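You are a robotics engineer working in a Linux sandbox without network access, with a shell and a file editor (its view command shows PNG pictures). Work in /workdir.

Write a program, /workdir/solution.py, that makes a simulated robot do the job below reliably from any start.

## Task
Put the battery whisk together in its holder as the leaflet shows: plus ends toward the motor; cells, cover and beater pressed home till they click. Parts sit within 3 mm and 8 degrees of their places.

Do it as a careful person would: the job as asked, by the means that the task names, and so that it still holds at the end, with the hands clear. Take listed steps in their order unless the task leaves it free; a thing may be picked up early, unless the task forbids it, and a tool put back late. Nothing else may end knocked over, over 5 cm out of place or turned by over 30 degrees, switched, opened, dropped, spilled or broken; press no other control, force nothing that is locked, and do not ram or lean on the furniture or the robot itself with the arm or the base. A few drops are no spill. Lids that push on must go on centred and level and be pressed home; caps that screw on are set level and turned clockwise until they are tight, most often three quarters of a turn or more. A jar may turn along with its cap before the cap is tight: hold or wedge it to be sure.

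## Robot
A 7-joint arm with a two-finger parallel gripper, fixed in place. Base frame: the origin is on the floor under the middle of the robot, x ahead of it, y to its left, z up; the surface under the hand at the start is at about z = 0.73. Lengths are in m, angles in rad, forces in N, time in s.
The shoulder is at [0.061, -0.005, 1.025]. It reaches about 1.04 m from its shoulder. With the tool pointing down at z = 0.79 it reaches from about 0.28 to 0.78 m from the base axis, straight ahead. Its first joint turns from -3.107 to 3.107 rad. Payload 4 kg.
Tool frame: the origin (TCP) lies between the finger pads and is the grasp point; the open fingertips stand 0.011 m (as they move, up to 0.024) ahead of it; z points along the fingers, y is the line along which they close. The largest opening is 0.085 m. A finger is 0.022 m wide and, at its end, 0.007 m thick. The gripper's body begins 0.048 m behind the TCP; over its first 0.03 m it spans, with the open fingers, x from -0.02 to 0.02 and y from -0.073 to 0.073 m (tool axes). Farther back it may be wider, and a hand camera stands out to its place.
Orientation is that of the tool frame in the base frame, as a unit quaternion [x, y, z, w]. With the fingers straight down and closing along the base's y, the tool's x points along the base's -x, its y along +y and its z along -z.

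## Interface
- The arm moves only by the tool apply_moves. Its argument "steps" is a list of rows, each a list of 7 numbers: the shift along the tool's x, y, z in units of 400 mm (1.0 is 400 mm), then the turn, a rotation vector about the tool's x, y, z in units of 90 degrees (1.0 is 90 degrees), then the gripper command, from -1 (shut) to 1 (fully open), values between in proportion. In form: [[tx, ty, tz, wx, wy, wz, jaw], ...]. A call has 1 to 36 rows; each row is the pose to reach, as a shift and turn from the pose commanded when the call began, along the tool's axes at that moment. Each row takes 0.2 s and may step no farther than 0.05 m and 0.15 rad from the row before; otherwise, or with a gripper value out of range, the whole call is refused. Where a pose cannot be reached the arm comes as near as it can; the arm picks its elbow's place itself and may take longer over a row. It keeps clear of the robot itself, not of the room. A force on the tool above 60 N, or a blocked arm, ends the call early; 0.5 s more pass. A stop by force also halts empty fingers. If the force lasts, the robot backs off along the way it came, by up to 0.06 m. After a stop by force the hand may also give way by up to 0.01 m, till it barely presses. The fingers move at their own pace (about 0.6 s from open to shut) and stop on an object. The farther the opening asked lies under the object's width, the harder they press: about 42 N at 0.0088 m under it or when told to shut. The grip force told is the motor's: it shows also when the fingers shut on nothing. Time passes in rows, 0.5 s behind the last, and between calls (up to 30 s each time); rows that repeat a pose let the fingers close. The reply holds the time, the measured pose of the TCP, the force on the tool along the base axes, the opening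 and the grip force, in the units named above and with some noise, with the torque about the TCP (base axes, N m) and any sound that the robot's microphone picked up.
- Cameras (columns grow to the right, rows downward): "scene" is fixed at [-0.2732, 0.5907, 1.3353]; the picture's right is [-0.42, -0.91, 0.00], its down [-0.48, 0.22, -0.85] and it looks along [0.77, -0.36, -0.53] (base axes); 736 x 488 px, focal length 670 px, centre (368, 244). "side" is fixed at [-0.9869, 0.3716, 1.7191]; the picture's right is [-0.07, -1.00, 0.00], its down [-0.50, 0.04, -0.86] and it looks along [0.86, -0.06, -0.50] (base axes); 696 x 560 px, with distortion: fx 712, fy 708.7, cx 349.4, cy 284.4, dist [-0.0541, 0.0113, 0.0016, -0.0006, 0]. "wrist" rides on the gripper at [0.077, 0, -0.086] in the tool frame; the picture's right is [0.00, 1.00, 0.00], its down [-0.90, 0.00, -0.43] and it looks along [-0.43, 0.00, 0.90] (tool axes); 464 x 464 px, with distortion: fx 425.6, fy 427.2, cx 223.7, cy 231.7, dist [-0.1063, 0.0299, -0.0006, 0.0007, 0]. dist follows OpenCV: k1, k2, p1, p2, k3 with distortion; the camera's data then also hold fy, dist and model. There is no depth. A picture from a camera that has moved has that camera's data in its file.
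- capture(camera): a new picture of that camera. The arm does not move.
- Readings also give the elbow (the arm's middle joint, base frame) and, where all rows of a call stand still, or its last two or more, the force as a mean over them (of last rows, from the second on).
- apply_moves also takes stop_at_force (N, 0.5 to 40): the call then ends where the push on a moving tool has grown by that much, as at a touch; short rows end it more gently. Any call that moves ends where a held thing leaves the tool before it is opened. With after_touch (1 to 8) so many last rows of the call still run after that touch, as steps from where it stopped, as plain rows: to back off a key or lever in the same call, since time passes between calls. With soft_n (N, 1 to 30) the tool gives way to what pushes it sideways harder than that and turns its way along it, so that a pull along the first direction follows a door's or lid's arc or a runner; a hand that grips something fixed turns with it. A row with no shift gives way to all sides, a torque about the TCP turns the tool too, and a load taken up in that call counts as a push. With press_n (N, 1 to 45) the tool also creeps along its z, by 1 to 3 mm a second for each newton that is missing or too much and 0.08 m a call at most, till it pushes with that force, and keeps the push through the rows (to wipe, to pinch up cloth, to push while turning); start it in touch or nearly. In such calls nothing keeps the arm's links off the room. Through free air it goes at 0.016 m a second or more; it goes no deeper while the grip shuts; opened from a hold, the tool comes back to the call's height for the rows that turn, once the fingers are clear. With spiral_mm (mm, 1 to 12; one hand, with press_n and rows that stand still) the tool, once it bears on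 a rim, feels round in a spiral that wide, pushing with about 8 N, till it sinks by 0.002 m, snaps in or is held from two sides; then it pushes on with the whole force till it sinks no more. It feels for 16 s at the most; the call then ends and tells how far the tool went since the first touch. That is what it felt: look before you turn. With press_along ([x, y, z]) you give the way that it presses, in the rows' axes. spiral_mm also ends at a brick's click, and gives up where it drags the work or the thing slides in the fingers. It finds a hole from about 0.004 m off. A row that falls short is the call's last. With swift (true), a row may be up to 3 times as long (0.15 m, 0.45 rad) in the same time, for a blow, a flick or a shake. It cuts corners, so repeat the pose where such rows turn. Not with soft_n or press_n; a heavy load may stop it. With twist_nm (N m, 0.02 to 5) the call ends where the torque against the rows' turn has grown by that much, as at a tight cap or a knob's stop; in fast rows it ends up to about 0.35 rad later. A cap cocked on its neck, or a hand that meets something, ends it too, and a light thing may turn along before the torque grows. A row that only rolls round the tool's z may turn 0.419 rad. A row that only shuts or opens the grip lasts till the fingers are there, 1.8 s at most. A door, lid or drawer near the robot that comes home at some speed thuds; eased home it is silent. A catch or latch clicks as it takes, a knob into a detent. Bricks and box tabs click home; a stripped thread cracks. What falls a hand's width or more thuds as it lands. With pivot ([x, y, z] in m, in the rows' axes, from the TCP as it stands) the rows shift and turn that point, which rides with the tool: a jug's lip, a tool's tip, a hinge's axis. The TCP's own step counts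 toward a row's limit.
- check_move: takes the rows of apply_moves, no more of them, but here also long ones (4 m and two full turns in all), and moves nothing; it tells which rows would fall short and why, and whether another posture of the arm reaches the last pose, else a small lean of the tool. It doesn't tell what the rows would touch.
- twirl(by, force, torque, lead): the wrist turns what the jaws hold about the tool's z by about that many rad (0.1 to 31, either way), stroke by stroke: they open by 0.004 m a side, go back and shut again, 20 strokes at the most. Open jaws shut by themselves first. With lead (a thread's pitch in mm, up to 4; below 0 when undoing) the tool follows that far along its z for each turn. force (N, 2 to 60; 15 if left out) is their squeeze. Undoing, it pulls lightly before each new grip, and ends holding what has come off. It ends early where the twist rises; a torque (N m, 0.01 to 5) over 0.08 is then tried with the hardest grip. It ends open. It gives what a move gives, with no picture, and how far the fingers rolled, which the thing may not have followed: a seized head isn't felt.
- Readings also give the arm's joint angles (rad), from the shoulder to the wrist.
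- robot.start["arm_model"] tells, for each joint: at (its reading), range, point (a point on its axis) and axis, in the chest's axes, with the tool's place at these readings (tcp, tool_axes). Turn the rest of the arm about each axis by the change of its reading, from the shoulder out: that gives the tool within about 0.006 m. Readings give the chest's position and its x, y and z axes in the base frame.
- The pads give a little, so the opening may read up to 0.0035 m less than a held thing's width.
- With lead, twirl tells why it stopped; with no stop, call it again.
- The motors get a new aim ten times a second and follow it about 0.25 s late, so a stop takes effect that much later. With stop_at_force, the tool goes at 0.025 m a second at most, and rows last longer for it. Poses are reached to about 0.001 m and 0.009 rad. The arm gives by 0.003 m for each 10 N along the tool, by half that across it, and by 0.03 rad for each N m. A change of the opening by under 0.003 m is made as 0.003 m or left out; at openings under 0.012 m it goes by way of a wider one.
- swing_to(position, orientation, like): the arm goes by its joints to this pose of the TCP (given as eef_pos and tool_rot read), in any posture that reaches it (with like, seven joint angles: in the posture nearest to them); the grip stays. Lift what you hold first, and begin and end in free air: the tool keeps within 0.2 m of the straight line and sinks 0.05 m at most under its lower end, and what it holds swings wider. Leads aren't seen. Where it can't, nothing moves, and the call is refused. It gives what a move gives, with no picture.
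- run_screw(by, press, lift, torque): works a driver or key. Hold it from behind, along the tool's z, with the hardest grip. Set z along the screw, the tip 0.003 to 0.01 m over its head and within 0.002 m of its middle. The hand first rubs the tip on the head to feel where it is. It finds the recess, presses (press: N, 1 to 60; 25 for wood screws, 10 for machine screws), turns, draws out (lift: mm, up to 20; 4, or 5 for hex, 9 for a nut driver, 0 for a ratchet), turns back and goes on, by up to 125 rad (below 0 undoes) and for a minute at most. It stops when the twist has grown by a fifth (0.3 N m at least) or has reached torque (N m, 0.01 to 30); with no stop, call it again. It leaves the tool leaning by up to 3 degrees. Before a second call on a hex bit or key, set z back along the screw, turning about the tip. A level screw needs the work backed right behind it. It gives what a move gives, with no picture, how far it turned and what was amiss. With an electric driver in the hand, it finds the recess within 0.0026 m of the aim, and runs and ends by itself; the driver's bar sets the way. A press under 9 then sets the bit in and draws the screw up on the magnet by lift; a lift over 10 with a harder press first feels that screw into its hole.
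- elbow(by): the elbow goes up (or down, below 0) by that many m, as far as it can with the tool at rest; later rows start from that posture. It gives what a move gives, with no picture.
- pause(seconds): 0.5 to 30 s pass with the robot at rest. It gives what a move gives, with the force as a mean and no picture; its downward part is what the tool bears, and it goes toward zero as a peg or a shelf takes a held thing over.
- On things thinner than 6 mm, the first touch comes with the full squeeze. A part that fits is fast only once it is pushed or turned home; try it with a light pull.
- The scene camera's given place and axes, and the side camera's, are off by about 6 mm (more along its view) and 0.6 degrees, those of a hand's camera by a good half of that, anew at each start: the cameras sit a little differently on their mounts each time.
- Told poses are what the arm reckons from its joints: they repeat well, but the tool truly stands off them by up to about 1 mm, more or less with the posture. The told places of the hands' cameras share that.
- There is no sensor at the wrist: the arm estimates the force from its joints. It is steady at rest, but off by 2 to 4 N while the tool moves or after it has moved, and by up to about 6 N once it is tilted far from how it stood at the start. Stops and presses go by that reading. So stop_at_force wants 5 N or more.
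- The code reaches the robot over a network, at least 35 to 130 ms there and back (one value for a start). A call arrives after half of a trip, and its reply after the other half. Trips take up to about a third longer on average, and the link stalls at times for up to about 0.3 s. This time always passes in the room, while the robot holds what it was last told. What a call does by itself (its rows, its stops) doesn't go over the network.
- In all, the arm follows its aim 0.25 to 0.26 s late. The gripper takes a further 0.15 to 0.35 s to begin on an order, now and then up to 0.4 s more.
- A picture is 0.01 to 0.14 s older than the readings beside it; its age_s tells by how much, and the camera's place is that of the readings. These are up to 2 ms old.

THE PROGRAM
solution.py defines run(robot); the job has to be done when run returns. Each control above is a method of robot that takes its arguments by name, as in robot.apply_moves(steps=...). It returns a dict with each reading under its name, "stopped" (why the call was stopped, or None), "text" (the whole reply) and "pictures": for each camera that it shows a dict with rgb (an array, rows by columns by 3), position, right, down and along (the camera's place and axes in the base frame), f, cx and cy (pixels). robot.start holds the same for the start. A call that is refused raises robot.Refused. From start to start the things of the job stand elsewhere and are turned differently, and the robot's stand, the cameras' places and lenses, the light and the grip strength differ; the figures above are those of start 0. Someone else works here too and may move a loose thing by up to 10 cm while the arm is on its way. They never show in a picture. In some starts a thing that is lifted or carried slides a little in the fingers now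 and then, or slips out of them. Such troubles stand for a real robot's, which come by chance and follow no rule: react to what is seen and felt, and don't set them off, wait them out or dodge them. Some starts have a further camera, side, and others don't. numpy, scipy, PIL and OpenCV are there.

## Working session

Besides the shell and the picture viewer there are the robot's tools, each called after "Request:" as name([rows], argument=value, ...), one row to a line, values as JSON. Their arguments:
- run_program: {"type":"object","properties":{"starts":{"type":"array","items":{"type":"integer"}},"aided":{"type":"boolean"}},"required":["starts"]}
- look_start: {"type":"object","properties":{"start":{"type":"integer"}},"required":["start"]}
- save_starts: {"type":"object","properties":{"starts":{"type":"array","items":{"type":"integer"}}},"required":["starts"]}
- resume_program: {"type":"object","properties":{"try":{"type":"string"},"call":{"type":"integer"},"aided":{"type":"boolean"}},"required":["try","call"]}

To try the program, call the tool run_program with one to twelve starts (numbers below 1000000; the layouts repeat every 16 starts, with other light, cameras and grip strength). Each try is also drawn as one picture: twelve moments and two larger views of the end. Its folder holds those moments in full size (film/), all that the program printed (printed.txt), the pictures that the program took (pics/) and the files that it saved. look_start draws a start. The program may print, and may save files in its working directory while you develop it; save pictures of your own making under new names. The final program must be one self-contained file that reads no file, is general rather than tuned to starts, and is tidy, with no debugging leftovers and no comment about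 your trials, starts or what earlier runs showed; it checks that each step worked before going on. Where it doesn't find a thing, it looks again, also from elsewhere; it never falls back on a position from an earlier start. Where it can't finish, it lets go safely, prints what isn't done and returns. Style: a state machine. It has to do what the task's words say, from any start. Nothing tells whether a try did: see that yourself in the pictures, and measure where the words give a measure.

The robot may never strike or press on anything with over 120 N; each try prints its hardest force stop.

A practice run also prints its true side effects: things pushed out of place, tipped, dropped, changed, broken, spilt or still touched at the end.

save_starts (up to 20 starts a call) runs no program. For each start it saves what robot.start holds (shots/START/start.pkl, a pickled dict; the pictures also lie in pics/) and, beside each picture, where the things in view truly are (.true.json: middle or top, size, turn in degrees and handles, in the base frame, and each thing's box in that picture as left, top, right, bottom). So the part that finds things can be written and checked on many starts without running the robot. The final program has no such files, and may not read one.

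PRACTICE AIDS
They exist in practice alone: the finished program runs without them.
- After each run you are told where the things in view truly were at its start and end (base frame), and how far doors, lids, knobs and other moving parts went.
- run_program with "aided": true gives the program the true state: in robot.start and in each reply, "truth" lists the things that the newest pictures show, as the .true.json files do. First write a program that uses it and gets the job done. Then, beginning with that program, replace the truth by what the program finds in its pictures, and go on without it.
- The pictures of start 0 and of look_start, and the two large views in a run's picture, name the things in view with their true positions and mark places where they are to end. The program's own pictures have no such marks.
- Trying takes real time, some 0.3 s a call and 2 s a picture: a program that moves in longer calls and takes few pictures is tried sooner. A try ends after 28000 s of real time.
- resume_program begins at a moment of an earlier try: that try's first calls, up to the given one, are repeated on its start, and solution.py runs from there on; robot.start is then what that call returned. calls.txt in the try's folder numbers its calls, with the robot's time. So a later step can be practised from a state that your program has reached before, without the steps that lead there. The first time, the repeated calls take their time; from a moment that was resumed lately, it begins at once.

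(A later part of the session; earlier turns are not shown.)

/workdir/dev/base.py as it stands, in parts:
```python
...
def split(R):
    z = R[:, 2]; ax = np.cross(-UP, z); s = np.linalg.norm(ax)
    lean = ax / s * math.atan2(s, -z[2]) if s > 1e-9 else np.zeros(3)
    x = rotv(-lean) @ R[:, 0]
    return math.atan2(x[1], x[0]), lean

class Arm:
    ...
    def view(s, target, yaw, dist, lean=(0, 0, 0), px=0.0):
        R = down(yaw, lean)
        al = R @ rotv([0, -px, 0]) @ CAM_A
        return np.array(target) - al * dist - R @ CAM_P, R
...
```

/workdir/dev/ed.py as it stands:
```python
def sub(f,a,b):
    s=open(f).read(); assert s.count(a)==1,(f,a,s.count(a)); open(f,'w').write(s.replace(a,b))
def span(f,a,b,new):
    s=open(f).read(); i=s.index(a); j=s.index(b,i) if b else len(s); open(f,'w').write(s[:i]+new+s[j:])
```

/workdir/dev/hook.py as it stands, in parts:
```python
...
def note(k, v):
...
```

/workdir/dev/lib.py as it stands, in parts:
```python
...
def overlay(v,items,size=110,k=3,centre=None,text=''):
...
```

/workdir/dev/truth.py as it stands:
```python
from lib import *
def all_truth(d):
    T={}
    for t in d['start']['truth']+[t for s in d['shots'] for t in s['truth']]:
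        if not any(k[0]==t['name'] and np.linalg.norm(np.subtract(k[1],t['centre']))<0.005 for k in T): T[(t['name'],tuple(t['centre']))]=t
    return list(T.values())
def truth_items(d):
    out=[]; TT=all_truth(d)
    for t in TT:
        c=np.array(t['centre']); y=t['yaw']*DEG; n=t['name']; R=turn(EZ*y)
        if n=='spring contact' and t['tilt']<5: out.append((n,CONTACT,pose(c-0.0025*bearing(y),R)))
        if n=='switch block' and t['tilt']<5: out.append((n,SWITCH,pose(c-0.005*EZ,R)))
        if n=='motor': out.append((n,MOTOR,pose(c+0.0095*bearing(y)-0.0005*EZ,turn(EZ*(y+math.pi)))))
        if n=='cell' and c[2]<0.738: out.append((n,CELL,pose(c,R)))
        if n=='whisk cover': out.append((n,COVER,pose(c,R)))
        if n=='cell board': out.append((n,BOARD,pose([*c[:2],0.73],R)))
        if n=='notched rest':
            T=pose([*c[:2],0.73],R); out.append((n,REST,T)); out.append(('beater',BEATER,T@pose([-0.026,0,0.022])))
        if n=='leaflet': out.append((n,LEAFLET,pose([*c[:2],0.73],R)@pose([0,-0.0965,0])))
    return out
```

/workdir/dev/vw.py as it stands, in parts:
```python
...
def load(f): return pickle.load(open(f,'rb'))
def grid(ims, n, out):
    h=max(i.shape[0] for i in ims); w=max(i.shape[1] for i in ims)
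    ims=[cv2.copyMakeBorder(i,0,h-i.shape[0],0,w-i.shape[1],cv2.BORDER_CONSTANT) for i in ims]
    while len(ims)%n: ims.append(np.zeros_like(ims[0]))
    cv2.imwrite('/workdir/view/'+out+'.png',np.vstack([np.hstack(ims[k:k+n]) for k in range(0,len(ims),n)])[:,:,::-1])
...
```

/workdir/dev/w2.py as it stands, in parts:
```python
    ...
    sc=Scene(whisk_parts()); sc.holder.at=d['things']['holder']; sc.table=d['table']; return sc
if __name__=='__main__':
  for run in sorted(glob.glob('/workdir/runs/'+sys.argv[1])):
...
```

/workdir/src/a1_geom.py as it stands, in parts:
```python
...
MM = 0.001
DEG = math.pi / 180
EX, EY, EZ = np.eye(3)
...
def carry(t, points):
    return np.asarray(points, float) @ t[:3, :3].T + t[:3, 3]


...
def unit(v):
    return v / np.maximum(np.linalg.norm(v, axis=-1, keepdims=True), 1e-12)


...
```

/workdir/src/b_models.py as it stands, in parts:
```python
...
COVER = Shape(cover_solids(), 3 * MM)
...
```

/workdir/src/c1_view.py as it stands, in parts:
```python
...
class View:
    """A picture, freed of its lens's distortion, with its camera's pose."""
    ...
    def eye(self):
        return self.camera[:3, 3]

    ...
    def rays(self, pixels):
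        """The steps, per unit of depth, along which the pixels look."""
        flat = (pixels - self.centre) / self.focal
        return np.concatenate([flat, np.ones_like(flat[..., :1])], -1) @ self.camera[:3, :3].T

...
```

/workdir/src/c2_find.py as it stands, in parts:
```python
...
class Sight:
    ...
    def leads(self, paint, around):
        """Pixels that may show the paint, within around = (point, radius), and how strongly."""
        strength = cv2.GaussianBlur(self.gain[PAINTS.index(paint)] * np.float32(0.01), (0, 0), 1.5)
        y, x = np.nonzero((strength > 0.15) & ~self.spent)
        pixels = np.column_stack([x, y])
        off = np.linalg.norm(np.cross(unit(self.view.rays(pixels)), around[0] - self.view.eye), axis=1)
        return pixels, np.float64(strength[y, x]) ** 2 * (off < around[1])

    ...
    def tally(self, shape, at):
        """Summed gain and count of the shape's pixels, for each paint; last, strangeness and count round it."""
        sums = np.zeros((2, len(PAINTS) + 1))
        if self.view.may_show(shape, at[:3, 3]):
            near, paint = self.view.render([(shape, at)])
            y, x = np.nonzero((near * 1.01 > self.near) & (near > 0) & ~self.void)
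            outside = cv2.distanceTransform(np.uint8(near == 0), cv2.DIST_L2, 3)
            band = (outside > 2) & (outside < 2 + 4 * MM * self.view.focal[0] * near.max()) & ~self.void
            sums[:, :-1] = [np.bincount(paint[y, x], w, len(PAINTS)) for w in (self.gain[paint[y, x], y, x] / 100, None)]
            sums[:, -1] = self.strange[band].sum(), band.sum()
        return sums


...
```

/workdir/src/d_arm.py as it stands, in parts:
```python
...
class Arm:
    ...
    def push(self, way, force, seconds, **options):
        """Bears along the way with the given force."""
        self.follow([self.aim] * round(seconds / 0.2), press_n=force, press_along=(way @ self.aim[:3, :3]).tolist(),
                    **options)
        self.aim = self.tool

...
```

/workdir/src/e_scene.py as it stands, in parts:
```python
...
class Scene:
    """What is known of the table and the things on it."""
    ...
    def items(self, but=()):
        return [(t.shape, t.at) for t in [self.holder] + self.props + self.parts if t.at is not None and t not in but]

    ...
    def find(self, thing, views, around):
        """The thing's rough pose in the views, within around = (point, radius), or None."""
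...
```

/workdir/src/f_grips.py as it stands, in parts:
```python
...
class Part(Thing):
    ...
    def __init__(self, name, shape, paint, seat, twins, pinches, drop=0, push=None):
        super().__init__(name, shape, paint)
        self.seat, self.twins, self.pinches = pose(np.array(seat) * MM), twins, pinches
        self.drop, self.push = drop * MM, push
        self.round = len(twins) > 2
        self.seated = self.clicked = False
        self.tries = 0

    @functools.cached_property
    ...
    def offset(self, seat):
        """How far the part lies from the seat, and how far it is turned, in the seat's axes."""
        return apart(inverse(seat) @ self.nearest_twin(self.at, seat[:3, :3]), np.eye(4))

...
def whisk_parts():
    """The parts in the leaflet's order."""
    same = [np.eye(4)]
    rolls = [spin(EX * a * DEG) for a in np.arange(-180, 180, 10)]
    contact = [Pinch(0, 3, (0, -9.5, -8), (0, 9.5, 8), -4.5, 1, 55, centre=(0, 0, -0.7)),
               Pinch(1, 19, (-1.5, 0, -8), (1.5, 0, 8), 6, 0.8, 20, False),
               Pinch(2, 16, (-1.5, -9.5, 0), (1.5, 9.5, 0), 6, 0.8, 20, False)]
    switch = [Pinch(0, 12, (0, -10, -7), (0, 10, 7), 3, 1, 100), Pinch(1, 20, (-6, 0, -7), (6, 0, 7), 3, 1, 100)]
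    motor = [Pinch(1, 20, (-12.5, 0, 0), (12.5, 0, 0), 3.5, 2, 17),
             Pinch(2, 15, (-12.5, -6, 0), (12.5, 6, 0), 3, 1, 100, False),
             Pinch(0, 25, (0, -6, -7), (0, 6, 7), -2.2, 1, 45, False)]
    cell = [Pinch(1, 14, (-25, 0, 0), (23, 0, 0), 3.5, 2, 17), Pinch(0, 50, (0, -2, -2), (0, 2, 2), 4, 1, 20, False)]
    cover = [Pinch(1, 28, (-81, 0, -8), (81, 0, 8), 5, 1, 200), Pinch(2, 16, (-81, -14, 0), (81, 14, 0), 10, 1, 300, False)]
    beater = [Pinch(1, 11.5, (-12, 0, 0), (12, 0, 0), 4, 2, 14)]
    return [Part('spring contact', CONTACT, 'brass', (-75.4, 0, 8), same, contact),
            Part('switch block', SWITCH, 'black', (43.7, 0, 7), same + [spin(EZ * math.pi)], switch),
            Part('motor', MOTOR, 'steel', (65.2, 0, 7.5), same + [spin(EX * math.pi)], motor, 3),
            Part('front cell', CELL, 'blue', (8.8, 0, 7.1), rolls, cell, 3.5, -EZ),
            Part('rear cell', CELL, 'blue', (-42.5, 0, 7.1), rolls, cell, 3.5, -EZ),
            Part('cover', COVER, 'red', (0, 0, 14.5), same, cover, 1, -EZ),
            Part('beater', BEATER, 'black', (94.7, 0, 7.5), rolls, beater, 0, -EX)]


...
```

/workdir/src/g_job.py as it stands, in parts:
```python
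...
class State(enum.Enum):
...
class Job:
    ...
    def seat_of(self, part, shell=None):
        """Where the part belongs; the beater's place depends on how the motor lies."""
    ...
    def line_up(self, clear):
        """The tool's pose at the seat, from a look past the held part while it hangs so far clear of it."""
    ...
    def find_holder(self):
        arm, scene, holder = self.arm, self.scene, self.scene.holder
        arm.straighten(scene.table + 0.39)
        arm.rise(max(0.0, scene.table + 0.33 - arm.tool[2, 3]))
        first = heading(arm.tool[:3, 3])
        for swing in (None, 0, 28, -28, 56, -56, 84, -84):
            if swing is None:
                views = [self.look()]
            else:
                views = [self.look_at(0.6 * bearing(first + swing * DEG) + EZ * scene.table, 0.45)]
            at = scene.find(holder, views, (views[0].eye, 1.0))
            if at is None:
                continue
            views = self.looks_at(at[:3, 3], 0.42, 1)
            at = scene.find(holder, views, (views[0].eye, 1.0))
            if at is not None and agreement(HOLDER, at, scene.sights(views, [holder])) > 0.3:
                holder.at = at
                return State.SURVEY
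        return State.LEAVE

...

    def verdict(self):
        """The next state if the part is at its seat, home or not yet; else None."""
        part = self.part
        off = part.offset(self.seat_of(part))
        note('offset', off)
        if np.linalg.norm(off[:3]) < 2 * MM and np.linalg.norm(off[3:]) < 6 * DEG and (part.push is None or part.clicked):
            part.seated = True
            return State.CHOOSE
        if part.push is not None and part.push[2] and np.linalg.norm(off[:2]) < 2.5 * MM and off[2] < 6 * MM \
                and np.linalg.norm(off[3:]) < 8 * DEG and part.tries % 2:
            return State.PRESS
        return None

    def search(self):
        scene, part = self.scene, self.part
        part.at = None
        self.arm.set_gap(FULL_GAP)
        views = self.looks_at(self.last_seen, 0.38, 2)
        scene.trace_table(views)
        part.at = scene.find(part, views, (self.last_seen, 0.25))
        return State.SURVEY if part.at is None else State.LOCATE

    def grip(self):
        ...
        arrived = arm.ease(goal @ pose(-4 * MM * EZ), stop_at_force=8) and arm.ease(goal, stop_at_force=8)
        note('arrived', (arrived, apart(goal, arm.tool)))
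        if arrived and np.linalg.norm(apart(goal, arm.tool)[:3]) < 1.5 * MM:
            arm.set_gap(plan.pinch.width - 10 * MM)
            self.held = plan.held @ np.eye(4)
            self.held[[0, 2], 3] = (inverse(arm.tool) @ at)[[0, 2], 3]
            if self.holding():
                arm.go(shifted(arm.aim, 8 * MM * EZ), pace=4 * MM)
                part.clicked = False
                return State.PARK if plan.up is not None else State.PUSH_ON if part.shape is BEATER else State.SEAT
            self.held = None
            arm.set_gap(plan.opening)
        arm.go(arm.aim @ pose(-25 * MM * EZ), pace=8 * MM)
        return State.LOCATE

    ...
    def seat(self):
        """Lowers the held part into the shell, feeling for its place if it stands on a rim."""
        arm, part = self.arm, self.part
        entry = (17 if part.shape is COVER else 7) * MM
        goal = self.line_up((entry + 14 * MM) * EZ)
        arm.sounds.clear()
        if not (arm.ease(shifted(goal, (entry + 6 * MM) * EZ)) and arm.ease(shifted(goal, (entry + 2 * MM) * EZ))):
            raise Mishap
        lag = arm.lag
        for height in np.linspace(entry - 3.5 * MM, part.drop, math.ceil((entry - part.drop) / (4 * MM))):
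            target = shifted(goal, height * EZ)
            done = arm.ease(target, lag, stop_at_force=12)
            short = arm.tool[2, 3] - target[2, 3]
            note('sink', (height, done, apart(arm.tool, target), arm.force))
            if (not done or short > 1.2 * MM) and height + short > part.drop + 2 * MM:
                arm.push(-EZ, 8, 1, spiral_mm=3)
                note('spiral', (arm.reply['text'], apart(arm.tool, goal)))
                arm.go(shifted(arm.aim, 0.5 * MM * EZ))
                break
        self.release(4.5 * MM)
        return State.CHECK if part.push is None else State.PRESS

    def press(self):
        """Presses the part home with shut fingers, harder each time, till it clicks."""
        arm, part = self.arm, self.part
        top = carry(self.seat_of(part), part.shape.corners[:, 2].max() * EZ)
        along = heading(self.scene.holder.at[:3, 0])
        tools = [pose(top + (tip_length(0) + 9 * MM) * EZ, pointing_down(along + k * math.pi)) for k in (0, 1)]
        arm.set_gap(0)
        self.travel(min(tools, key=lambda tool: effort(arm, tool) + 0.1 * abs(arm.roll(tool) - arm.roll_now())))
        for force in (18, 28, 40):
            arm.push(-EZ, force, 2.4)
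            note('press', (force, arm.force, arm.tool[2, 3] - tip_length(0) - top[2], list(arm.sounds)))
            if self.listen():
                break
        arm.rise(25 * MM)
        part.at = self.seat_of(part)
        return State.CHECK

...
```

```bash
cd /workdir && head -150 runs/013_start41/log.txt | cut -c1-220
```

```text
#0 s0 FIND_HOLDER None
#4 s2 SURVEY None
#28 s10 TAKE_STOCK None
#28 s10 CALIBRATE None
   #38 elbow None None REACH [0.4271, 0.3746, 0.8583] [1.5, -0.7, 0.7] [0.986, 0.63, 0.302, 1.651, -0.262, 0.773, -1.873]
#42 s14 TAKE_STOCK None
#42 s14 CHOOSE None
#42 s14 LOCATE spring contact
   fit 2.18 rival 2.02 at [ 22.5 -66.1 -17.6] up [0. 0. 1.] yaw 45
   offset [97.9 -66.1 -25.6 | -0.3 0.1 44.9]
#48 s16 GRIP spring contact
   plan ('cost 0.00 width 3 open 19 lean 0', [0.0, 0.0, 28.2], None)
   hover [0.1 -0.3 0.0 | -0.0 -0.0 -0.1]
   arrived True [-0.4 0.5 0.3 | -0.2 0.0 -0.0]
#56 s17 SEAT spring contact
   load 1.31 [-0.1 -0.1 0.0 | 0.0 0.4 -0.0] 0.80 [-0.3 -0.1 -1.1 | 0.0 24.1 -0.0] gap 0.0032
   shell [-0.1 -0.2 0.1 | 0.0 -0.0 -0.0]
   sink 0.0035 True [0.3 -0.1 0.1 | -0.2 -0.2 0.1] [0.99 1.42 0.79]
   sink 0 True [0.2 0.1 -0.2 | -0.2 -0.2 0.0] [1.84 0.85 0.7 ]
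#67 s18 CHECK spring contact
   check (np.float64(1.599396964958315), np.float64(0.2800745191501385))
   offset [-0.6 -0.4 0.5 | -1.0 -0.6 -0.2]
#74 s20 CHOOSE spring contact
#74 s20 LOCATE switch block
   fit 2.21 rival 0.46 at [  0.7  56.1 -17.9] up [ 0. -0.  1.] yaw 36
   offset [-43.0 56.1 -24.9 | -0.4 -0.0 36.4]
#80 s22 GRIP switch block
   plan ('cost 1.90 width 20 open 24 lean 0', [2.5, 0.0, 24.3], None)
   hover [-0.1 0.0 -0.0 | -0.0 -0.0 -0.1]
   arrived True [0.1 0.1 -0.2 | 0.0 -0.1 0.3]
#88 s23 SEAT switch block
   load 2.23 [-0.4 -0.0 0.2 | -0.0 -2.0 0.0] 1.44 [-4.8 0.0 7.5 | 0.0 1.0 0.0] gap 0.0202
   shell [-0.1 -0.2 0.0 | 0.0 0.0 0.0]
   sink 0.0035 True [0.1 -0.3 -0.9 | -0.1 0.1 -0.0] [0.28 1.56 1.09]
   sink 0 True [0.3 0.2 1.6 | -0.0 -0.0 -0.0] [0.85 0.88 5.1 ]
#99 s24 CHECK switch block
   check (np.float64(1.8885362741518699), np.float64(0.4653874313376753))
   offset [0.1 0.7 0.7 | 0.3 -0.6 0.3]
#107 s26 CHOOSE switch block
#107 s26 LOCATE motor
   fit 1.81 rival 1.54 at [ 207.7 -110.   -17.7] up [-0.  0. -1.] yaw -17
   offset [142.5 -110.0 -25.2 | -0.3 -0.1 -17.2]
#113 s28 GRIP motor
   plan ('cost 0.00 width 20 open 36 lean 0', [0.0, 0.0, 20.9], None)
   hover [0.1 -0.3 0.0 | 0.0 0.0 -0.0]
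   arrived True [-0.6 0.4 0.5 | 0.1 -0.2 0.1]
#121 s29 SEAT motor
   load 1.66 [-0.4 0.1 0.2 | 0.0 1.1 -0.0] 1.17 [-9.8 0.1 11.7 | -0.0 -3.2 -0.0] gap 0.0205
   shell [-0.1 0.1 0.0 | -0.0 0.0 0.0]
   sink 0.0035 True [0.3 -0.1 -0.3 | -0.1 -0.3 -0.3] [1.41 0.14 0.4 ]
#131 s30 CHECK motor
   check (np.float64(1.9604204652141992), np.float64(0.5269742242653088))
   offset [-0.2 0.3 0.2 | -4.0 1.4 0.5]
#139 s32 CHOOSE motor
#139 s32 LOCATE front cell
   fit 2.18 rival 1.51 at [-208.7  -12.4  -19.1] up [ 0.   -0.32  0.95] yaw -147
   offset [-217.5 -12.4 -26.2 | -0.0 -0.7 -146.7]
#145 s34 GRIP front cell
   plan ('cost 0.00 width 14 open 30 lean 1', [0.0, 0.0, 21.1], None)
   hover [-0.3 0.0 -0.0 | -0.0 -0.0 -0.0]
   arrived True [-0.2 -0.2 -0.8 | 0.2 0.0 -0.1]
#153 s35 SEAT front cell
   load 1.62 [0.2 -0.1 -0.2 | 0.0 0.8 0.0] 0.66 [-8.2 0.1 9.1 | -0.0 -26.1 0.0] gap 0.014
   shell [-0.2 0.1 0.1 | -0.0 0.0 0.0]
   sink 0.0035 True [-0.0 0.9 -0.3 | -0.1 0.2 -0.3] [-1.98  0.44  2.  ]
#163 s36 PRESS front cell
   #167 apply_moves None snap  [0.4469, 0.3687, 0.793] [-0.8, -2.3, 18.4] [0.384, 0.929, -0.684, 1.499, 0.668, 0.953, 1.087]
   press (18, array([-0.8, -2.3, 18.4]), np.float64(-0.0017619589311700379), ['snap'])
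#168 s36 CHECK front cell
   check (np.float64(1.6685133916760972), np.float64(0.45461798687326277))
   offset [0.6 -0.3 0.5 | 0.0 0.6 -0.0]
#175 s38 CHOOSE front cell
#175 s38 LOCATE rear cell
   #181 elbow None None REACH [0.2116, 0.4407, 0.8292] [0.5, -0.4, 0.3] [1.052, 0.653, -0.279, 1.738, 0.239, 0.782, 1.396]
   fit 1.96 rival 1.26 at [-217.5 -117.8  -18.5] up [-0.    0.83 -0.56] yaw -123
   offset [-175.0 -117.8 -25.6 | 0.0 -0.7 -122.9]
#182 s40 GRIP rear cell
   plan ('cost 0.02 width 14 open 30 lean 4', [0.0, 0.0, 21.1], None)
   hover [0.0 0.2 -0.0 | 0.0 -0.0 0.1]
   arrived True [-0.7 0.2 -0.1 | -0.3 0.1 0.1]
#190 s41 SEAT rear cell
   load 1.56 [0.2 -0.1 -0.2 | 0.0 0.6 -0.0] 0.74 [-11.0 -0.0 13.1 | -0.0 -13.4 0.0] gap 0.0137
   shell [0.1 -0.4 -0.3 | 0.0 -0.0 -0.1]
   sink 0.0035 True [-0.1 1.1 0.2 | -0.1 0.1 0.1] [-0.   -0.69  3.1 ]
#200 s42 PRESS rear cell
   #205 apply_moves None snap  [0.4101, 0.4045, 0.7929] [-1.8, -4.8, 18.3] [0.777, 0.813, -0.134, 1.51, 0.138, 0.822, 1.395]
   press (18, array([-1.8, -4.8, 18.3]), np.float64(-0.0014588708137659445), ['snap'])
#206 s42 CHECK rear cell
   check (np.float64(1.5384344136870511), np.float64(0.35575318142762574))
   offset [0.9 -0.3 -0.2 | 0.0 -0.1 -0.0]
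#213 s44 CHOOSE rear cell
#213 s44 LOCATE cover
   fit 2.18 rival 1.99 at [-129.3   99.5  -18.7] up [-0. -0.  1.] yaw 156
   offset [-129.3 99.5 -33.2 | -0.2 0.4 155.8]
   fit 2.18 rival 2.18 at [ -8.2 113.7  -5. ] up [-0.  0. -1.] yaw 4
#219 s46 GRIP cover
   plan ('cost 0.00 width 28 open 44 lean 0', [0.0, 0.0, 19.0], None)
   hover [0.1 -0.1 -0.0 | -0.0 0.0 -0.0]
   arrived True [-0.6 -0.5 -0.4 | 0.1 -0.1 0.3]
#227 s47 SEAT cover
   load 1.93 [-1.0 -0.0 0.1 | -0.0 -0.1 -0.2] 0.46 [-1.1 -0.0 6.5 | -0.0 7.6 0.0] gap 0.0281
   shell [-0.1 0.1 -0.1 | -0.0 0.0 0.0]
   sink 0.0135 True [-0.5 0.0 0.4 | -0.1 0.2 -0.3] [1.06 0.08 1.2 ]
   sink 0.009333 True [-0.3 -0.1 0.5 | -0.1 0.2 -0.3] [1.84 1.   1.3 ]
   sink 0.005167 True [-0.5 0.1 -0.1 | -0.1 0.2 -0.3] [1.63 1.49 1.09]
   sink 0.001 True [-0.7 -0.2 0.4 | 0.1 -0.0 -0.3] [1.13 0.43 0.7 ]
#240 s48 PRESS cover
   #244 apply_moves None snap  [0.4415, 0.3756, 0.799] [-0.7, -1.9, 17.2] [0.682, 0.81, -0.164, 1.497, 0.164, 0.848, 1.456]
   press (18, array([-0.7, -1.9, 17.2]), np.float64(-0.0041411412799352565), ['snap'])
#245 s48 CHECK cover
   check (np.float64(1.9278999433993933), np.float64(0.2988030419954022))
   offset [-0.4 -0.4 -3.3 | -0.2 -0.0 0.0]
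#252 s50 LOCATE cover
   fit 2.00 rival 1.72 at [-0.6 -0.5 10.8] up [-0. -0.  1.] yaw 0
   offset [-0.6 -0.5 -3.7 | -0.6 0.0 0.0]
#258 s52 GRIP cover
   plan ('cost 0.00 width 28 open 44 lean 0', [0.0, 0.0, 20.7], None)
   hover [0.3 0.1 0.0 | 0.0 0.0 0.0]
   arrived True [0.2 0.0 -0.6 | 0.0 0.1 0.0]
#266 s53 SEAT cover
   load 2.12 [-0.3 -0.1 0.3 | -0.0 -0.1 -0.0] 1.33 [5.7 0.0 1.7 | 0.0 1.7 -0.1] gap 0.0281
   shell [-0.2 0.1 -0.1 | -0.0 0.0 0.0]
   sink 0.0135 True [0.0 0.3 -0.4 | -0.2 0.0 0.0] [ 0.35 -1.2   0.11]
   sink 0.009333 True [0.1 0.3 0.2 | -0.2 0.0 0.0] [ 1.41 -1.41  0.21]
   sink 0.005167 True [0.2 0.4 -0.3 | -0.3 -0.0 0.0] [ 1.34 -2.05 -0.49]
   sink 0.001 True [0.5 0.6 1.2 | -0.1 0.2 0.0] [ 1.41 -1.82  3.31]
#279 s54 PRESS cover
   press (18, array([-2.9, -3.1, 18.6]), np.float64(-0.0006563505058290175), [])
   press (28, array([-4.7, -6. , 28.9]), np.float64(-0.0005563505058290286), [])
   press (40, array([-6.8, -7.8, 40.4]), np.float64(-0.0006563505058290175), [])
#287 s54 CHECK cover
   check (np.float64(1.0483467145312841), np.float64(0.1874523540084839))
#295 s56 LOCATE cover
   fit 1.43 rival 1.13 at [-0.4 -0.4 13.6] up [-0.   -0.23  0.97] yaw -180
   offset [-0.4 -0.4 -0.9 | 0.2 19.9 -178.9]
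#301 s58 GRIP cover
   plan ('cost 0.17 width 28 open 44 lean 13', [0.0, 0.0, 21.5], None)
   hover [0.1 0.4 0.0 | 0.0 -0.0 -0.0]
   arrived True [1.0 0.2 0.5 | -0.1 -0.3 0.1]
#309 s59 SEAT cover
   load 1.99 [0.1 -0.0 0.0 | -0.0 0.1 -0.1] 0.57 [-1.1 -0.0 6.1 | -0.0 6.0 -0.0] gap 0.0281
   shell [-0.4 -0.2 -0.1 | -0.0 0.0 0.0]
   sink 0.0135 True [-0.7 0.5 -0.4 | -0.3 0.2 0.2] [ 1.62 -1.2   0.91]
   sink 0.009333 True [-0.8 0.1 -0.0 | -0.2 0.3 0.2] [ 2.54 -0.56  1.21]
   sink 0.005167 True [-0.5 -0.3 0.2 | -0.1 0.2 0.2] [ 1.84 -0.7   1.11]
   sink 0.001 True [-0.4 0.7 3.0 | -0.1 0.7 0.3] [ 2.96 -0.68  6.01]
   #320 apply_moves stopped in row 5: it sank and bears again, or is held from two sides; the commanded pose is now the measured one None  [0.4397, 0.3729, 0.7909] [3.0, -1.5, 1.9] [0.67, 0.819, -0.22, 1.525, 0.279, 0.82
   spiral [0.7 -0.4 -1.1 | 0.2 -2.4 -0.2] ['mean force: [1.75, -1.94, 7.22]', 'the tool went since the first touch: [-0.0001, -0.0012, -0.0051]', 'stopped in row 5: it sank and bears again, or is held from two sides; the
#324 s60 PRESS cover
   press (18, array([-2.6, -3.5, 18.3]), np.float64(-0.0014852631230845015), [])
```

```bash
cd /workdir && head -175 runs/013_start38/log.txt | cut -c1-200
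```

```text
#0 s0 FIND_HOLDER None
#5 s2 SURVEY None
#29 s10 TAKE_STOCK None
#29 s10 CALIBRATE None
   #42 elbow None None REACH [0.5205, 0.4132, 0.8296] [0.3, -0.7, -0.2] [0.934, 0.747, 0.326, 1.614, -0.473, 0.478, -1.73]
#43 s14 TAKE_STOCK None
#43 s14 CHOOSE None
#43 s14 LOCATE spring contact
   fit 0.09 rival 0.08 at [440.6  78.7 -20.2] up [-0.91 -0.34 -0.26] yaw 91
   fit 0.46 rival 0.33 at [445.2  68.5 -20.2] up [-0.91 -0.34 -0.26] yaw 26
#53 s17 SEARCH spring contact
#60 s19 LOCATE spring contact
   fit 2.28 rival 2.14 at [305.  -56.4 -18.1] up [-0. -0.  1.] yaw -176
   offset [380.4 -56.4 -26.1 | -0.1 -0.4 -175.5]
#66 s21 GRIP spring contact
   plan ('cost 0.32 width 3 open 19 lean 0', [0.0, 0.0, 28.2], None)
   hover [0.2 0.1 0.0 | -0.0 0.0 0.3]
   arrived True [0.3 0.5 -0.3 | -0.1 -0.0 -0.2]
#74 s22 SEAT spring contact
   #76 apply_moves stopped in row 16: the held thing left the tool; the commanded pose is now the measured one None  [0.5621, 0.3685, 0.8368] [0.5, -1.6, 0.0] [0.609, 0.93, -0.054, 1.072, 0.054, 1.141
   MISHAP ['seat', 'line_up', 'travel', 'go', 'follow']
#76 s22 RECOVER spring contact
#77 s22 SEARCH spring contact
#84 s24 LOCATE spring contact
   fit 0.15 rival 0.11 at [471.3  85.7 -20.3] up [-0.91 -0.34 -0.26] yaw 50
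   fit 0.23 rival 0.12 at [482.   89.4 -17. ] up [-0.87  0.49  0.07] yaw 69
#93 s27 SEARCH spring contact
#99 s29 SURVEY spring contact
#123 s37 TAKE_STOCK spring contact
#123 s37 CHOOSE spring contact
#123 s37 LOCATE spring contact
   fit 2.10 rival 1.99 at [ 72.6 -51.2 -17.9] up [-0. -0.  1.] yaw 42
   offset [148.0 -51.2 -25.9 | -0.2 0.2 42.3]
#129 s39 GRIP spring contact
   plan ('cost 0.10 width 3 open 19 lean 0', [5.0, 0.0, 28.2], None)
   hover [-0.0 -0.0 -0.0 | 0.0 0.0 -0.0]
   arrived True [-0.2 -0.1 -0.1 | -0.2 0.4 0.4]
#137 s40 SEAT spring contact
   load 1.39 [-0.3 -0.0 -0.0 | 0.0 0.5 0.0] 0.88 [-4.0 -0.0 5.6 | 0.0 18.9 -0.0] gap 0.0032
   shell [-0.1 -0.5 0.1 | 0.0 0.0 0.1]
   sink 0.0035 True [-0.0 0.9 3.6 | 0.1 0.3 0.2] [ 1.28 -1.24  6.4 ]
   #145 apply_moves stopped in row 5: it sank and bears again, or is held from two sides; the commanded pose is now the measured one None  [0.4893, 0.458, 0.7924] [0.6, -1.4, 1.6] [0.654, 1.03, -0.374
   spiral [1.3 -0.7 0.2 | 0.4 0.2 0.1] ['mean force: [-0.14, -2.11, 6.97]', 'the tool went since the first touch: [0.0001, -0.0019, -0.0068]', 'stopped in row 5: it sank and bears again, or is held fr
#149 s41 CHECK spring contact
   check (np.float64(1.476183301757812), np.float64(0.1920101137800258))
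   offset [-0.1 -0.3 0.2 | 0.9 3.2 0.0]
#156 s43 CHOOSE spring contact
#156 s43 LOCATE switch block
   fit 2.31 rival 0.47 at [186.4  11.4 -18.6] up [ 0. -0.  1.] yaw 138
   offset [142.7 11.4 -25.6 | -0.0 0.1 -42.2]
   fit 2.07 rival 2.07 at [56.2 77.  -4.7] up [-0.    0.93 -0.37] yaw -7
#162 s45 GRIP switch block
   plan ('cost 0.04 width 20 open 36 lean 0', [0.0, 0.0, 24.3], None)
   hover [0.2 0.1 0.0 | -0.0 0.0 0.3]
   arrived True [-0.1 -1.0 0.0 | 0.1 0.2 -0.0]
#170 s46 SEAT switch block
   load 2.22 [-0.6 0.0 0.1 | 0.0 -1.4 -0.0] 1.40 [-5.6 -0.0 8.3 | -0.0 2.0 0.0] gap 0.02
   shell [0.7 0.2 0.1 | -0.0 -0.0 -0.1]
   sink 0.0035 True [-0.4 -0.4 -0.4 | 0.0 0.1 0.3] [ 1.06  0.64 -0.1 ]
   sink 0 True [-0.1 -0.1 0.7 | -0.1 0.1 0.2] [ 0.64 -0.2   2.7 ]
#181 s47 CHECK switch block
   check (np.float64(1.870215624735703), np.float64(0.47195514186715215))
   offset [0.0 -0.2 -0.2 | -0.8 0.0 -0.2]
#189 s49 CHOOSE switch block
#189 s49 LOCATE motor
   fit 1.84 rival 1.62 at [192.4 -73.3 -18.4] up [-0. -0.  1.] yaw -26
   offset [127.2 -73.3 -25.9 | -0.2 0.0 -25.9]
   fit 1.98 rival 1.98 at [ 129.3 -102.7  -18.7] up [-0.    0.73  0.68] yaw 7
#195 s51 GRIP motor
   plan ('cost 0.00 width 20 open 36 lean 0', [0.0, 0.0, 20.9], None)
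   hover [-0.4 -0.3 -0.0 | 0.0 0.0 0.6]
   arrived True [-0.5 0.1 0.2 | 0.2 -0.3 -0.1]
#203 s52 SEAT motor
   load 1.56 [-0.4 0.1 0.0 | 0.0 1.3 0.0] 1.28 [-7.0 0.2 8.1 | 0.0 -1.7 -0.0] gap 0.0204
   shell [0.5 -0.0 0.1 | 0.0 -0.0 -0.0]
   sink 0.0035 True [-0.4 0.4 1.1 | 0.1 0.0 0.2] [-0.21  1.34 -0.11]
#213 s53 CHECK motor
   check (np.float64(1.7377551843612902), np.float64(0.5569343977332354))
   offset [0.0 0.6 -0.1 | 4.3 1.1 0.5]
#221 s55 CHOOSE motor
#221 s55 LOCATE front cell
   fit 2.16 rival 1.52 at [ 129.3 -103.2  -18.7] up [-0.   -1.   -0.05] yaw 8
   offset [120.5 -103.2 -25.8 | -0.0 0.1 7.6]
#227 s57 GRIP front cell
   plan ('cost 0.01 width 14 open 30 lean 3', [0.0, 0.0, 21.1], None)
   hover [-0.1 -0.0 -0.0 | 0.0 0.0 -0.1]
   arrived True [-0.4 0.4 -0.1 | 0.2 -0.0 0.0]
#235 s58 SEAT front cell
   load 1.61 [-0.3 -0.0 -0.3 | -0.0 1.0 -0.0] 0.91 [-9.3 0.0 5.4 | -0.0 -11.6 0.0] gap 0.014
   shell [0.6 0.0 0.2 | -0.0 -0.0 -0.1]
   sink 0.0035 True [-0.0 0.3 0.4 | -0.1 -0.1 0.0] [ 2.19 -0.63  0.3 ]
#245 s59 PRESS front cell
   #249 apply_moves None snap  [0.5528, 0.4037, 0.793] [-3.4, -6.6, 19.0] [0.433, 1.112, -0.651, 1.012, 0.625, 1.192, 1.335]
   press (18, array([-3.4, -6.6, 19. ]), np.float64(-0.001583635265724137), ['snap'])
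#250 s59 CHECK front cell
   check (np.float64(1.6951738306873219), np.float64(0.4320442115281784))
   offset [1.2 -0.1 0.2 | -0.0 1.2 -0.2]
#258 s61 CHOOSE front cell
#258 s61 LOCATE rear cell
   #264 elbow None None REACH [0.314, 0.4288, 0.8301] [0.4, -1.1, -0.6] [0.906, 0.696, -0.208, 1.623, 0.185, 0.838, 1.707]
   fit 2.02 rival 1.42 at [-185.8 -158.6  -18.2] up [ 0.    0.81 -0.59] yaw 119
   offset [-143.3 -158.6 -25.3 | 0.0 0.4 118.5]
#265 s63 GRIP rear cell
   plan ('cost 0.01 width 14 open 30 lean 4', [0.0, 0.0, 21.1], None)
#269 s64 LOCATE rear cell
   fit 2.05 rival 1.56 at [-127.7 -182.2  -18.1] up [0.   0.76 0.65] yaw 120
   offset [-85.2 -182.2 -25.2 | 0.0 0.4 119.9]
#276 s66 GRIP rear cell
   plan ('cost 0.00 width 14 open 30 lean 0', [0.0, 0.0, 21.1], None)
   hover [-0.0 -0.2 -0.0 | 0.0 -0.0 -0.3]
   arrived True [-0.5 0.7 -0.1 | 0.2 0.3 0.1]
#284 s67 SEAT rear cell
   load 1.54 [-0.4 0.0 0.2 | -0.0 0.5 0.0] 0.83 [-9.2 0.0 8.9 | -0.0 0.4 -0.0] gap 0.0136
   shell [-0.5 -0.2 -0.0 | 0.0 -0.0 -0.0]
   sink 0.0035 True [-0.1 -0.5 0.2 | 0.1 -0.0 -0.3] [-0.   -0.43 -1.  ]
#294 s68 PRESS rear cell
   #298 apply_moves None snap  [0.5179, 0.4407, 0.7935] [-1.1, -2.4, 17.2] [1.058, 1.084, 0.717, 1.065, -0.675, 1.204, -1.178]
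   press (18, array([-1.1, -2.4, 17.2]), np.float64(-0.001006991854325734), ['snap'])
#299 s68 CHECK rear cell
   check (np.float64(1.603318937255093), np.float64(0.3625133814971202))
   offset [1.6 -0.2 0.6 | 0.0 1.3 -0.0]
#307 s70 CHOOSE rear cell
#307 s70 LOCATE cover
   fit 1.82 rival 1.67 at [-163.9   91.5  -18.2] up [-0. -0.  1.] yaw 96
   offset [-163.9 91.5 -32.7 | -0.1 0.3 96.0]
#313 s72 GRIP cover
   plan ('cost 0.12 width 28 open 44 lean 7', [0.0, 0.0, 19.0], None)
   hover [-0.1 -0.2 -0.0 | 0.0 -0.0 -0.2]
   arrived True [0.4 -0.1 -0.2 | -0.2 0.0 -0.1]
#321 s73 SEAT cover
   load 2.22 [-0.2 -0.0 0.0 | -0.0 0.0 0.1] 1.72 [0.1 -0.0 0.5 | 0.0 1.7 -0.0] gap 0.028
   shell [0.1 0.1 0.1 | 0.0 -0.0 0.0]
   sink 0.0135 True [0.0 -0.0 -0.1 | 0.1 0.1 -0.0] [-0.28 -0.99 -0.4 ]
   sink 0.009333 True [0.3 -0.3 0.3 | 0.1 0.4 -0.1] [ 0.28 -0.57 -0.3 ]
   sink 0.005167 True [0.7 -0.0 0.0 | 0.1 0.4 -0.1] [ 0.35 -0.35 -0.5 ]
   sink 0.001 True [0.7 -0.2 -0.1 | 0.1 0.4 -0.1] [ 0.71 -0.85 -0.6 ]
#334 s74 PRESS cover
   press (18, array([-1.7, -2.3, 17. ]), np.float64(-0.0030714641410800603), [])
   #339 apply_moves None snap  [0.547, 0.4096, 0.7987] [-6.6, -7.0, 28.4] [0.981, 1.073, 0.696, 1.058, -0.651, 1.206, -1.129]
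   press (28, array([-6.6, -7. , 28.4]), np.float64(-0.00427146414108015), ['snap'])
#340 s74 CHECK cover
   check (np.float64(1.9609334848292055), np.float64(0.3019896701037786))
   offset [0.5 0.1 -4.4 | -0.1 0.5 -0.1]
#348 s76 LOCATE cover
   fit 1.98 rival 1.81 at [ 0.5  0.1 10.1] up [-0.    0.01  1.  ] yaw -0
   offset [0.5 0.1 -4.4 | 0.1 0.3 -0.0]
#354 s78 GRIP cover
   plan ('cost 0.02 width 28 open 44 lean 0', [0.0, 0.0, 21.3], None)
   hover [0.3 -0.4 0.1 | -0.0 0.0 -0.0]
   arrived True [-0.7 -0.6 -0.8 | -0.2 0.0 0.0]
#362 s79 SEAT cover
   load 2.23 [0.5 0.0 -0.2 | 0.0 0.1 0.1] 0.59 [2.0 -0.0 1.5 | -0.0 6.5 -0.0] gap 0.028
   shell [0.3 0.2 0.2 | 0.0 0.0 0.0]
   sink 0.0135 True [-0.3 -0.2 -0.5 | 0.0 0.1 -0.0] [ 1.06 -0.78 -1.6 ]
   sink 0.009333 True [0.0 0.3 -0.9 | 0.1 0.2 -0.0] [ 1.13 -0.28 -0.8 ]
   sink 0.005167 True [0.1 -0.1 -0.3 | 0.1 0.2 -0.0] [ 1.34 -0.49 -0.5 ]
   sink 0.001 True [0.0 0.0 -1.2 | 0.1 0.2 -0.0] [ 0.49 -0.78 -1.7 ]
#375 s80 PRESS cover
   press (18, array([-5. , -5.3, 17.5]), np.float64(-0.0035195422369944662), [])
   press (28, array([-8.8, -8.9, 29. ]), np.float64(-0.0037195422369945552), [])
   press (40, array([-11.1, -11.6,  40. ]), np.float64(-0.003919542236994533), [])
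#383 s80 CHECK cover
   check (np.float64(1.792994072428123), np.float64(0.28352808382134936))
   offset [-0.6 0.8 -4.2 | 0.1 -0.1 0.0]
#391 s82 LOCATE cover
   fit 1.92 rival 1.85 at [-0.6  0.4 10.2] up [ 0.01 -0.02  1.  ] yaw 0
   offset [-0.6 0.4 -4.3 | -1.4 -0.3 0.0]
#397 s84 PRESS cover
   press (18, array([-3.6, -5.5, 17.2]), np.float64(-0.004070024402203054), [])
   press (28, array([-6.7, -8.3, 27.2]), np.float64(-0.004270024402203143), [])
   press (40, array([-11.1, -11.9,  40.1]), np.float64(-0.004470024402203121), [])
#404 s84 CHECK cover
   check (np.float64(1.8688305453788818), np.float64(0.28007977648752985))
   offset [-0.6 0.9 -2.4 | 0.9 0.2 -0.0]
#412 s86 LOCATE cover
```

```bash
cd /workdir && cat > dev/shots.py <<'E'
"""shots.py cols run:indices ...  overlays the believed things (green) and the fit (cyan)"""
from w2 import *
SH={t.name:t.shape for sc in [Scene(whisk_parts())] for t in [sc.holder]+sc.props+sc.parts}
def draw(s,size=464,k=1,plain=False,text=''):
    v=View(s['pic'],s['mount'],s['gap']); items=[]
    at=s.get('fit'); 
    if size==464: items=[(SH[n],T) for n,T in s['things'].items() if T is not None and not (n==s['part'] and (at is not None or s['held'] is not None))]
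    if at is None and s['part']: at=s['things'][s['part']]
    if at is not None: items.append((SH[s['part']],at))
    return overlay(v,[] if plain else items,size,k,at[:3,3] if at is not None and size<464 else v.eye+v.camera[:3,2],text)
if __name__=='__main__':
    ims=[]; cols,size,k=(list(map(int,sys.argv[1].split(',')))+[464,1])[:3]
    for spec in sys.argv[2:]:
        run,idx=spec.split(':'); d=load(glob.glob(f'/workdir/runs/{run.replace("_","_start")}/data.pkl')[0])
        for i in eval(f'[{idx}]'): ims.append(draw(d['shots'][abs(i)],size,k,i<0,f"{run} {i} {d['shots'][abs(i)]['tag']}"))
    grid(ims,cols,'o')
E
./py dev/shots.py 4 013_38:5,6,14,17,18,22,23,24
```

```text
(no output)
```

View /workdir/view/o.png

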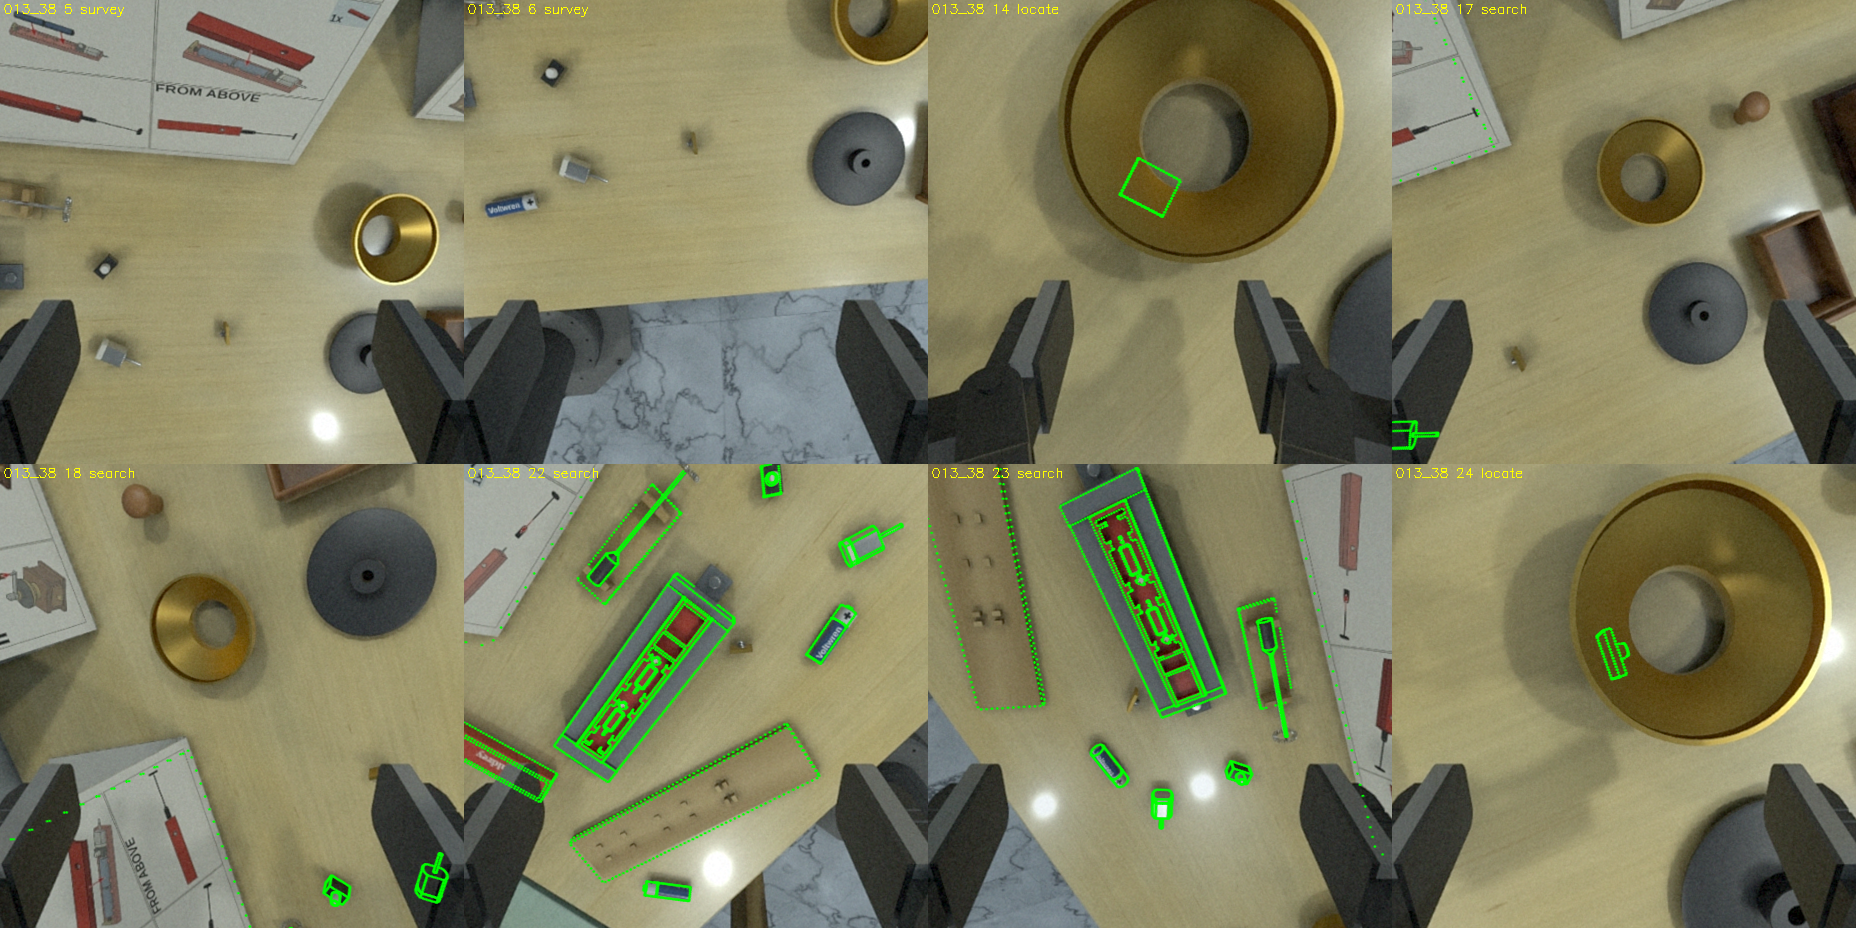

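```bash
cd /workdir && ./py - <<'E'
from ed import *
f='src/c2_find.py'
sub(f,'''        off = np.linalg.norm(np.cross(unit(self.view.rays(pixels)), around[0] - self.view.eye), axis=1)
''','''        eye, rays = self.view.eye, self.view.rays(pixels)
        off = np.linalg.norm(eye + rays * (around[0][2] - eye[2]) / np.minimum(rays[:, 2:], -1e-3) - around[0], axis=1)
''')
sub(f,"last, strangeness and count round it.","last, stray pixels and all round it.")
sub(f,'''            sums[:, -1] = self.strange[band].sum(), band.sum()
''','''            sums[:, -1] = (self.strange | (self.gain[sums[1].argmax()] > 50))[band].sum(), band.sum()
''')
sub('src/g_job.py',"at = scene.find(holder, views, (views[0].eye, 1.0))\n            if at is None","at = scene.find(holder, views, (EZ * scene.table, 1.2))\n            if at is None")
sub('src/g_job.py',"at = scene.find(holder, views, (views[0].eye, 1.0))","at = scene.find(holder, views, (at[:3, 3], 0.3))")
sub('src/f_grips.py',"(0, 0, 14.5), same, cover, 1, -EZ)","(0, 0, 10.5), same, cover, 2.5, -EZ)")
sub('src/g_job.py',"entry = (17 if part.shape is COVER else 7) * MM","entry = (15 if part.shape is COVER else 7) * MM")
sub('src/g_job.py',"self.line_up((entry + 14 * MM) * EZ)","self.line_up((entry + 15 * MM) * EZ)")
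span('src/g_job.py',"    def verdict(self):","    def search(self):",'''    def verdict(self):
        """The next state if the part is at its seat, home or not yet; else None."""
        part = self.part
        off = part.offset(self.seat_of(part))
        note('offset', off)
        far, turned = np.linalg.norm(off[:3]), np.linalg.norm(off[3:])
        if (far < 2 * MM and turned < 6.5 * DEG and part.push is None) or (far < 6 * MM and part.clicked):
            part.seated = True
            return State.CHOOSE
        if part.push is not None and part.push[2] and far < 6 * MM and turned < 10 * DEG and part.presses < 2:
            return State.PRESS
        return None

''')
sub('src/f_grips.py',"        self.tries = 0\n","        self.tries = self.presses = 0\n")
sub('src/g_job.py',"                part.clicked = False\n","                part.clicked, part.presses = False, 0\n")
sub('src/g_job.py',"        top = carry(self.seat_of(part), part","        part.presses += 1\n        top = carry(self.seat_of(part), part")
E
./py dev/w2.py '01[023]_*'
```

```text
t32 20s 2240 leafle 8/0.59; cell b 1/0.78; notche 2/0.59; spring 2/0.41; switch 2/0.67; motor 3/0.52; front  4/0.75; rear c 3/0.75; cover 2/0.70; beater 3/0.41
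t36 12s 310 leafle BAD 19/0.57; cell b 2/0.80; notche 2/0.64; spring 3/0.72; switch 2/0.56; motor 4/0.60; front  4/0.75; rear c 3/0.72; cover 4/0.63; beater 3/0.56
t46 15s 1183 leafle 8/0.62; cell b 2/0.81; notche 2/0.66; spring 2/0.58; switch 3/0.50; motor 3/0.59; front  3/0.75; rear c 5/0.52; cover 4/0.69; beater 6/0.53
t38 20s 104 leafle BAD 16/0.54; cell b 2/0.74; notche 2/0.58; spring 1/0.49; switch 2/0.47; motor 2/0.62; front  3/0.68; rear c 2/0.71; cover 1/0.66; beater 3/0.59
t40 15s 1477 leafle 8/0.58; cell b 2/0.79; notche 1/0.57; spring 2/0.54; switch BAD 265/0.51; motor 4/0.57; front  3/0.74; rear c 5/0.55; cover 3/0.57; beater BAD 391/0.33
t41 14s 2417 leafle BAD 25/0.58; cell b 2/0.78; notche 2/0.72; spring 2/0.67; switch 3/0.64; motor MISSING; front  3/0.74; rear c 3/0.76; cover 1/0.67; beater 3/0.47
t38 20s 151 leafle BAD 11/0.60; cell b 1/0.75; notche 2/0.59; spring 1/0.49; switch 1/0.48; motor 2/0.62; front  3/0.67; rear c 2/0.72; cover 1/0.66; beater 3/0.59
t41 11s 2425 leafle 6/0.56; cell b 5/0.76; notche 2/0.73; spring 2/0.68; switch 2/0.62; motor 1/0.45; front  2/0.75; rear c 2/0.76; cover 2/0.72; beater 2/0.52
```

```bash
cd /workdir && ./py dev/w2.py '012_start40' 1 && cp view/o.png view/o3.png && ./py dev/w2.py '012_start41' 1 && ./py - <<'E'
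import cv2,numpy as np
a=np.vstack([cv2.imread('view/o3.png'),cv2.imread('view/o.png')]); cv2.imwrite('view/o.png',cv2.resize(a,None,fx=.85,fy=.85,interpolation=cv2.INTER_AREA))
E
```

```text
t40 21s 1761 leafle 7/0.56; cell b 2/0.78; notche 1/0.60; spring 2/0.55; switch BAD 375/0.37; motor BAD 20/0.47; front  3/0.73; rear c 6/0.52; cover MISSING; beater 3/0.49
t41 18s 2370 leafle BAD 43/0.52; cell b 1/0.77; notche 2/0.71; spring 1/0.66; switch 2/0.66; motor BAD 486/0.26; front  3/0.75; rear c 2/0.75; cover 2/0.67; beater 2/0.51
```

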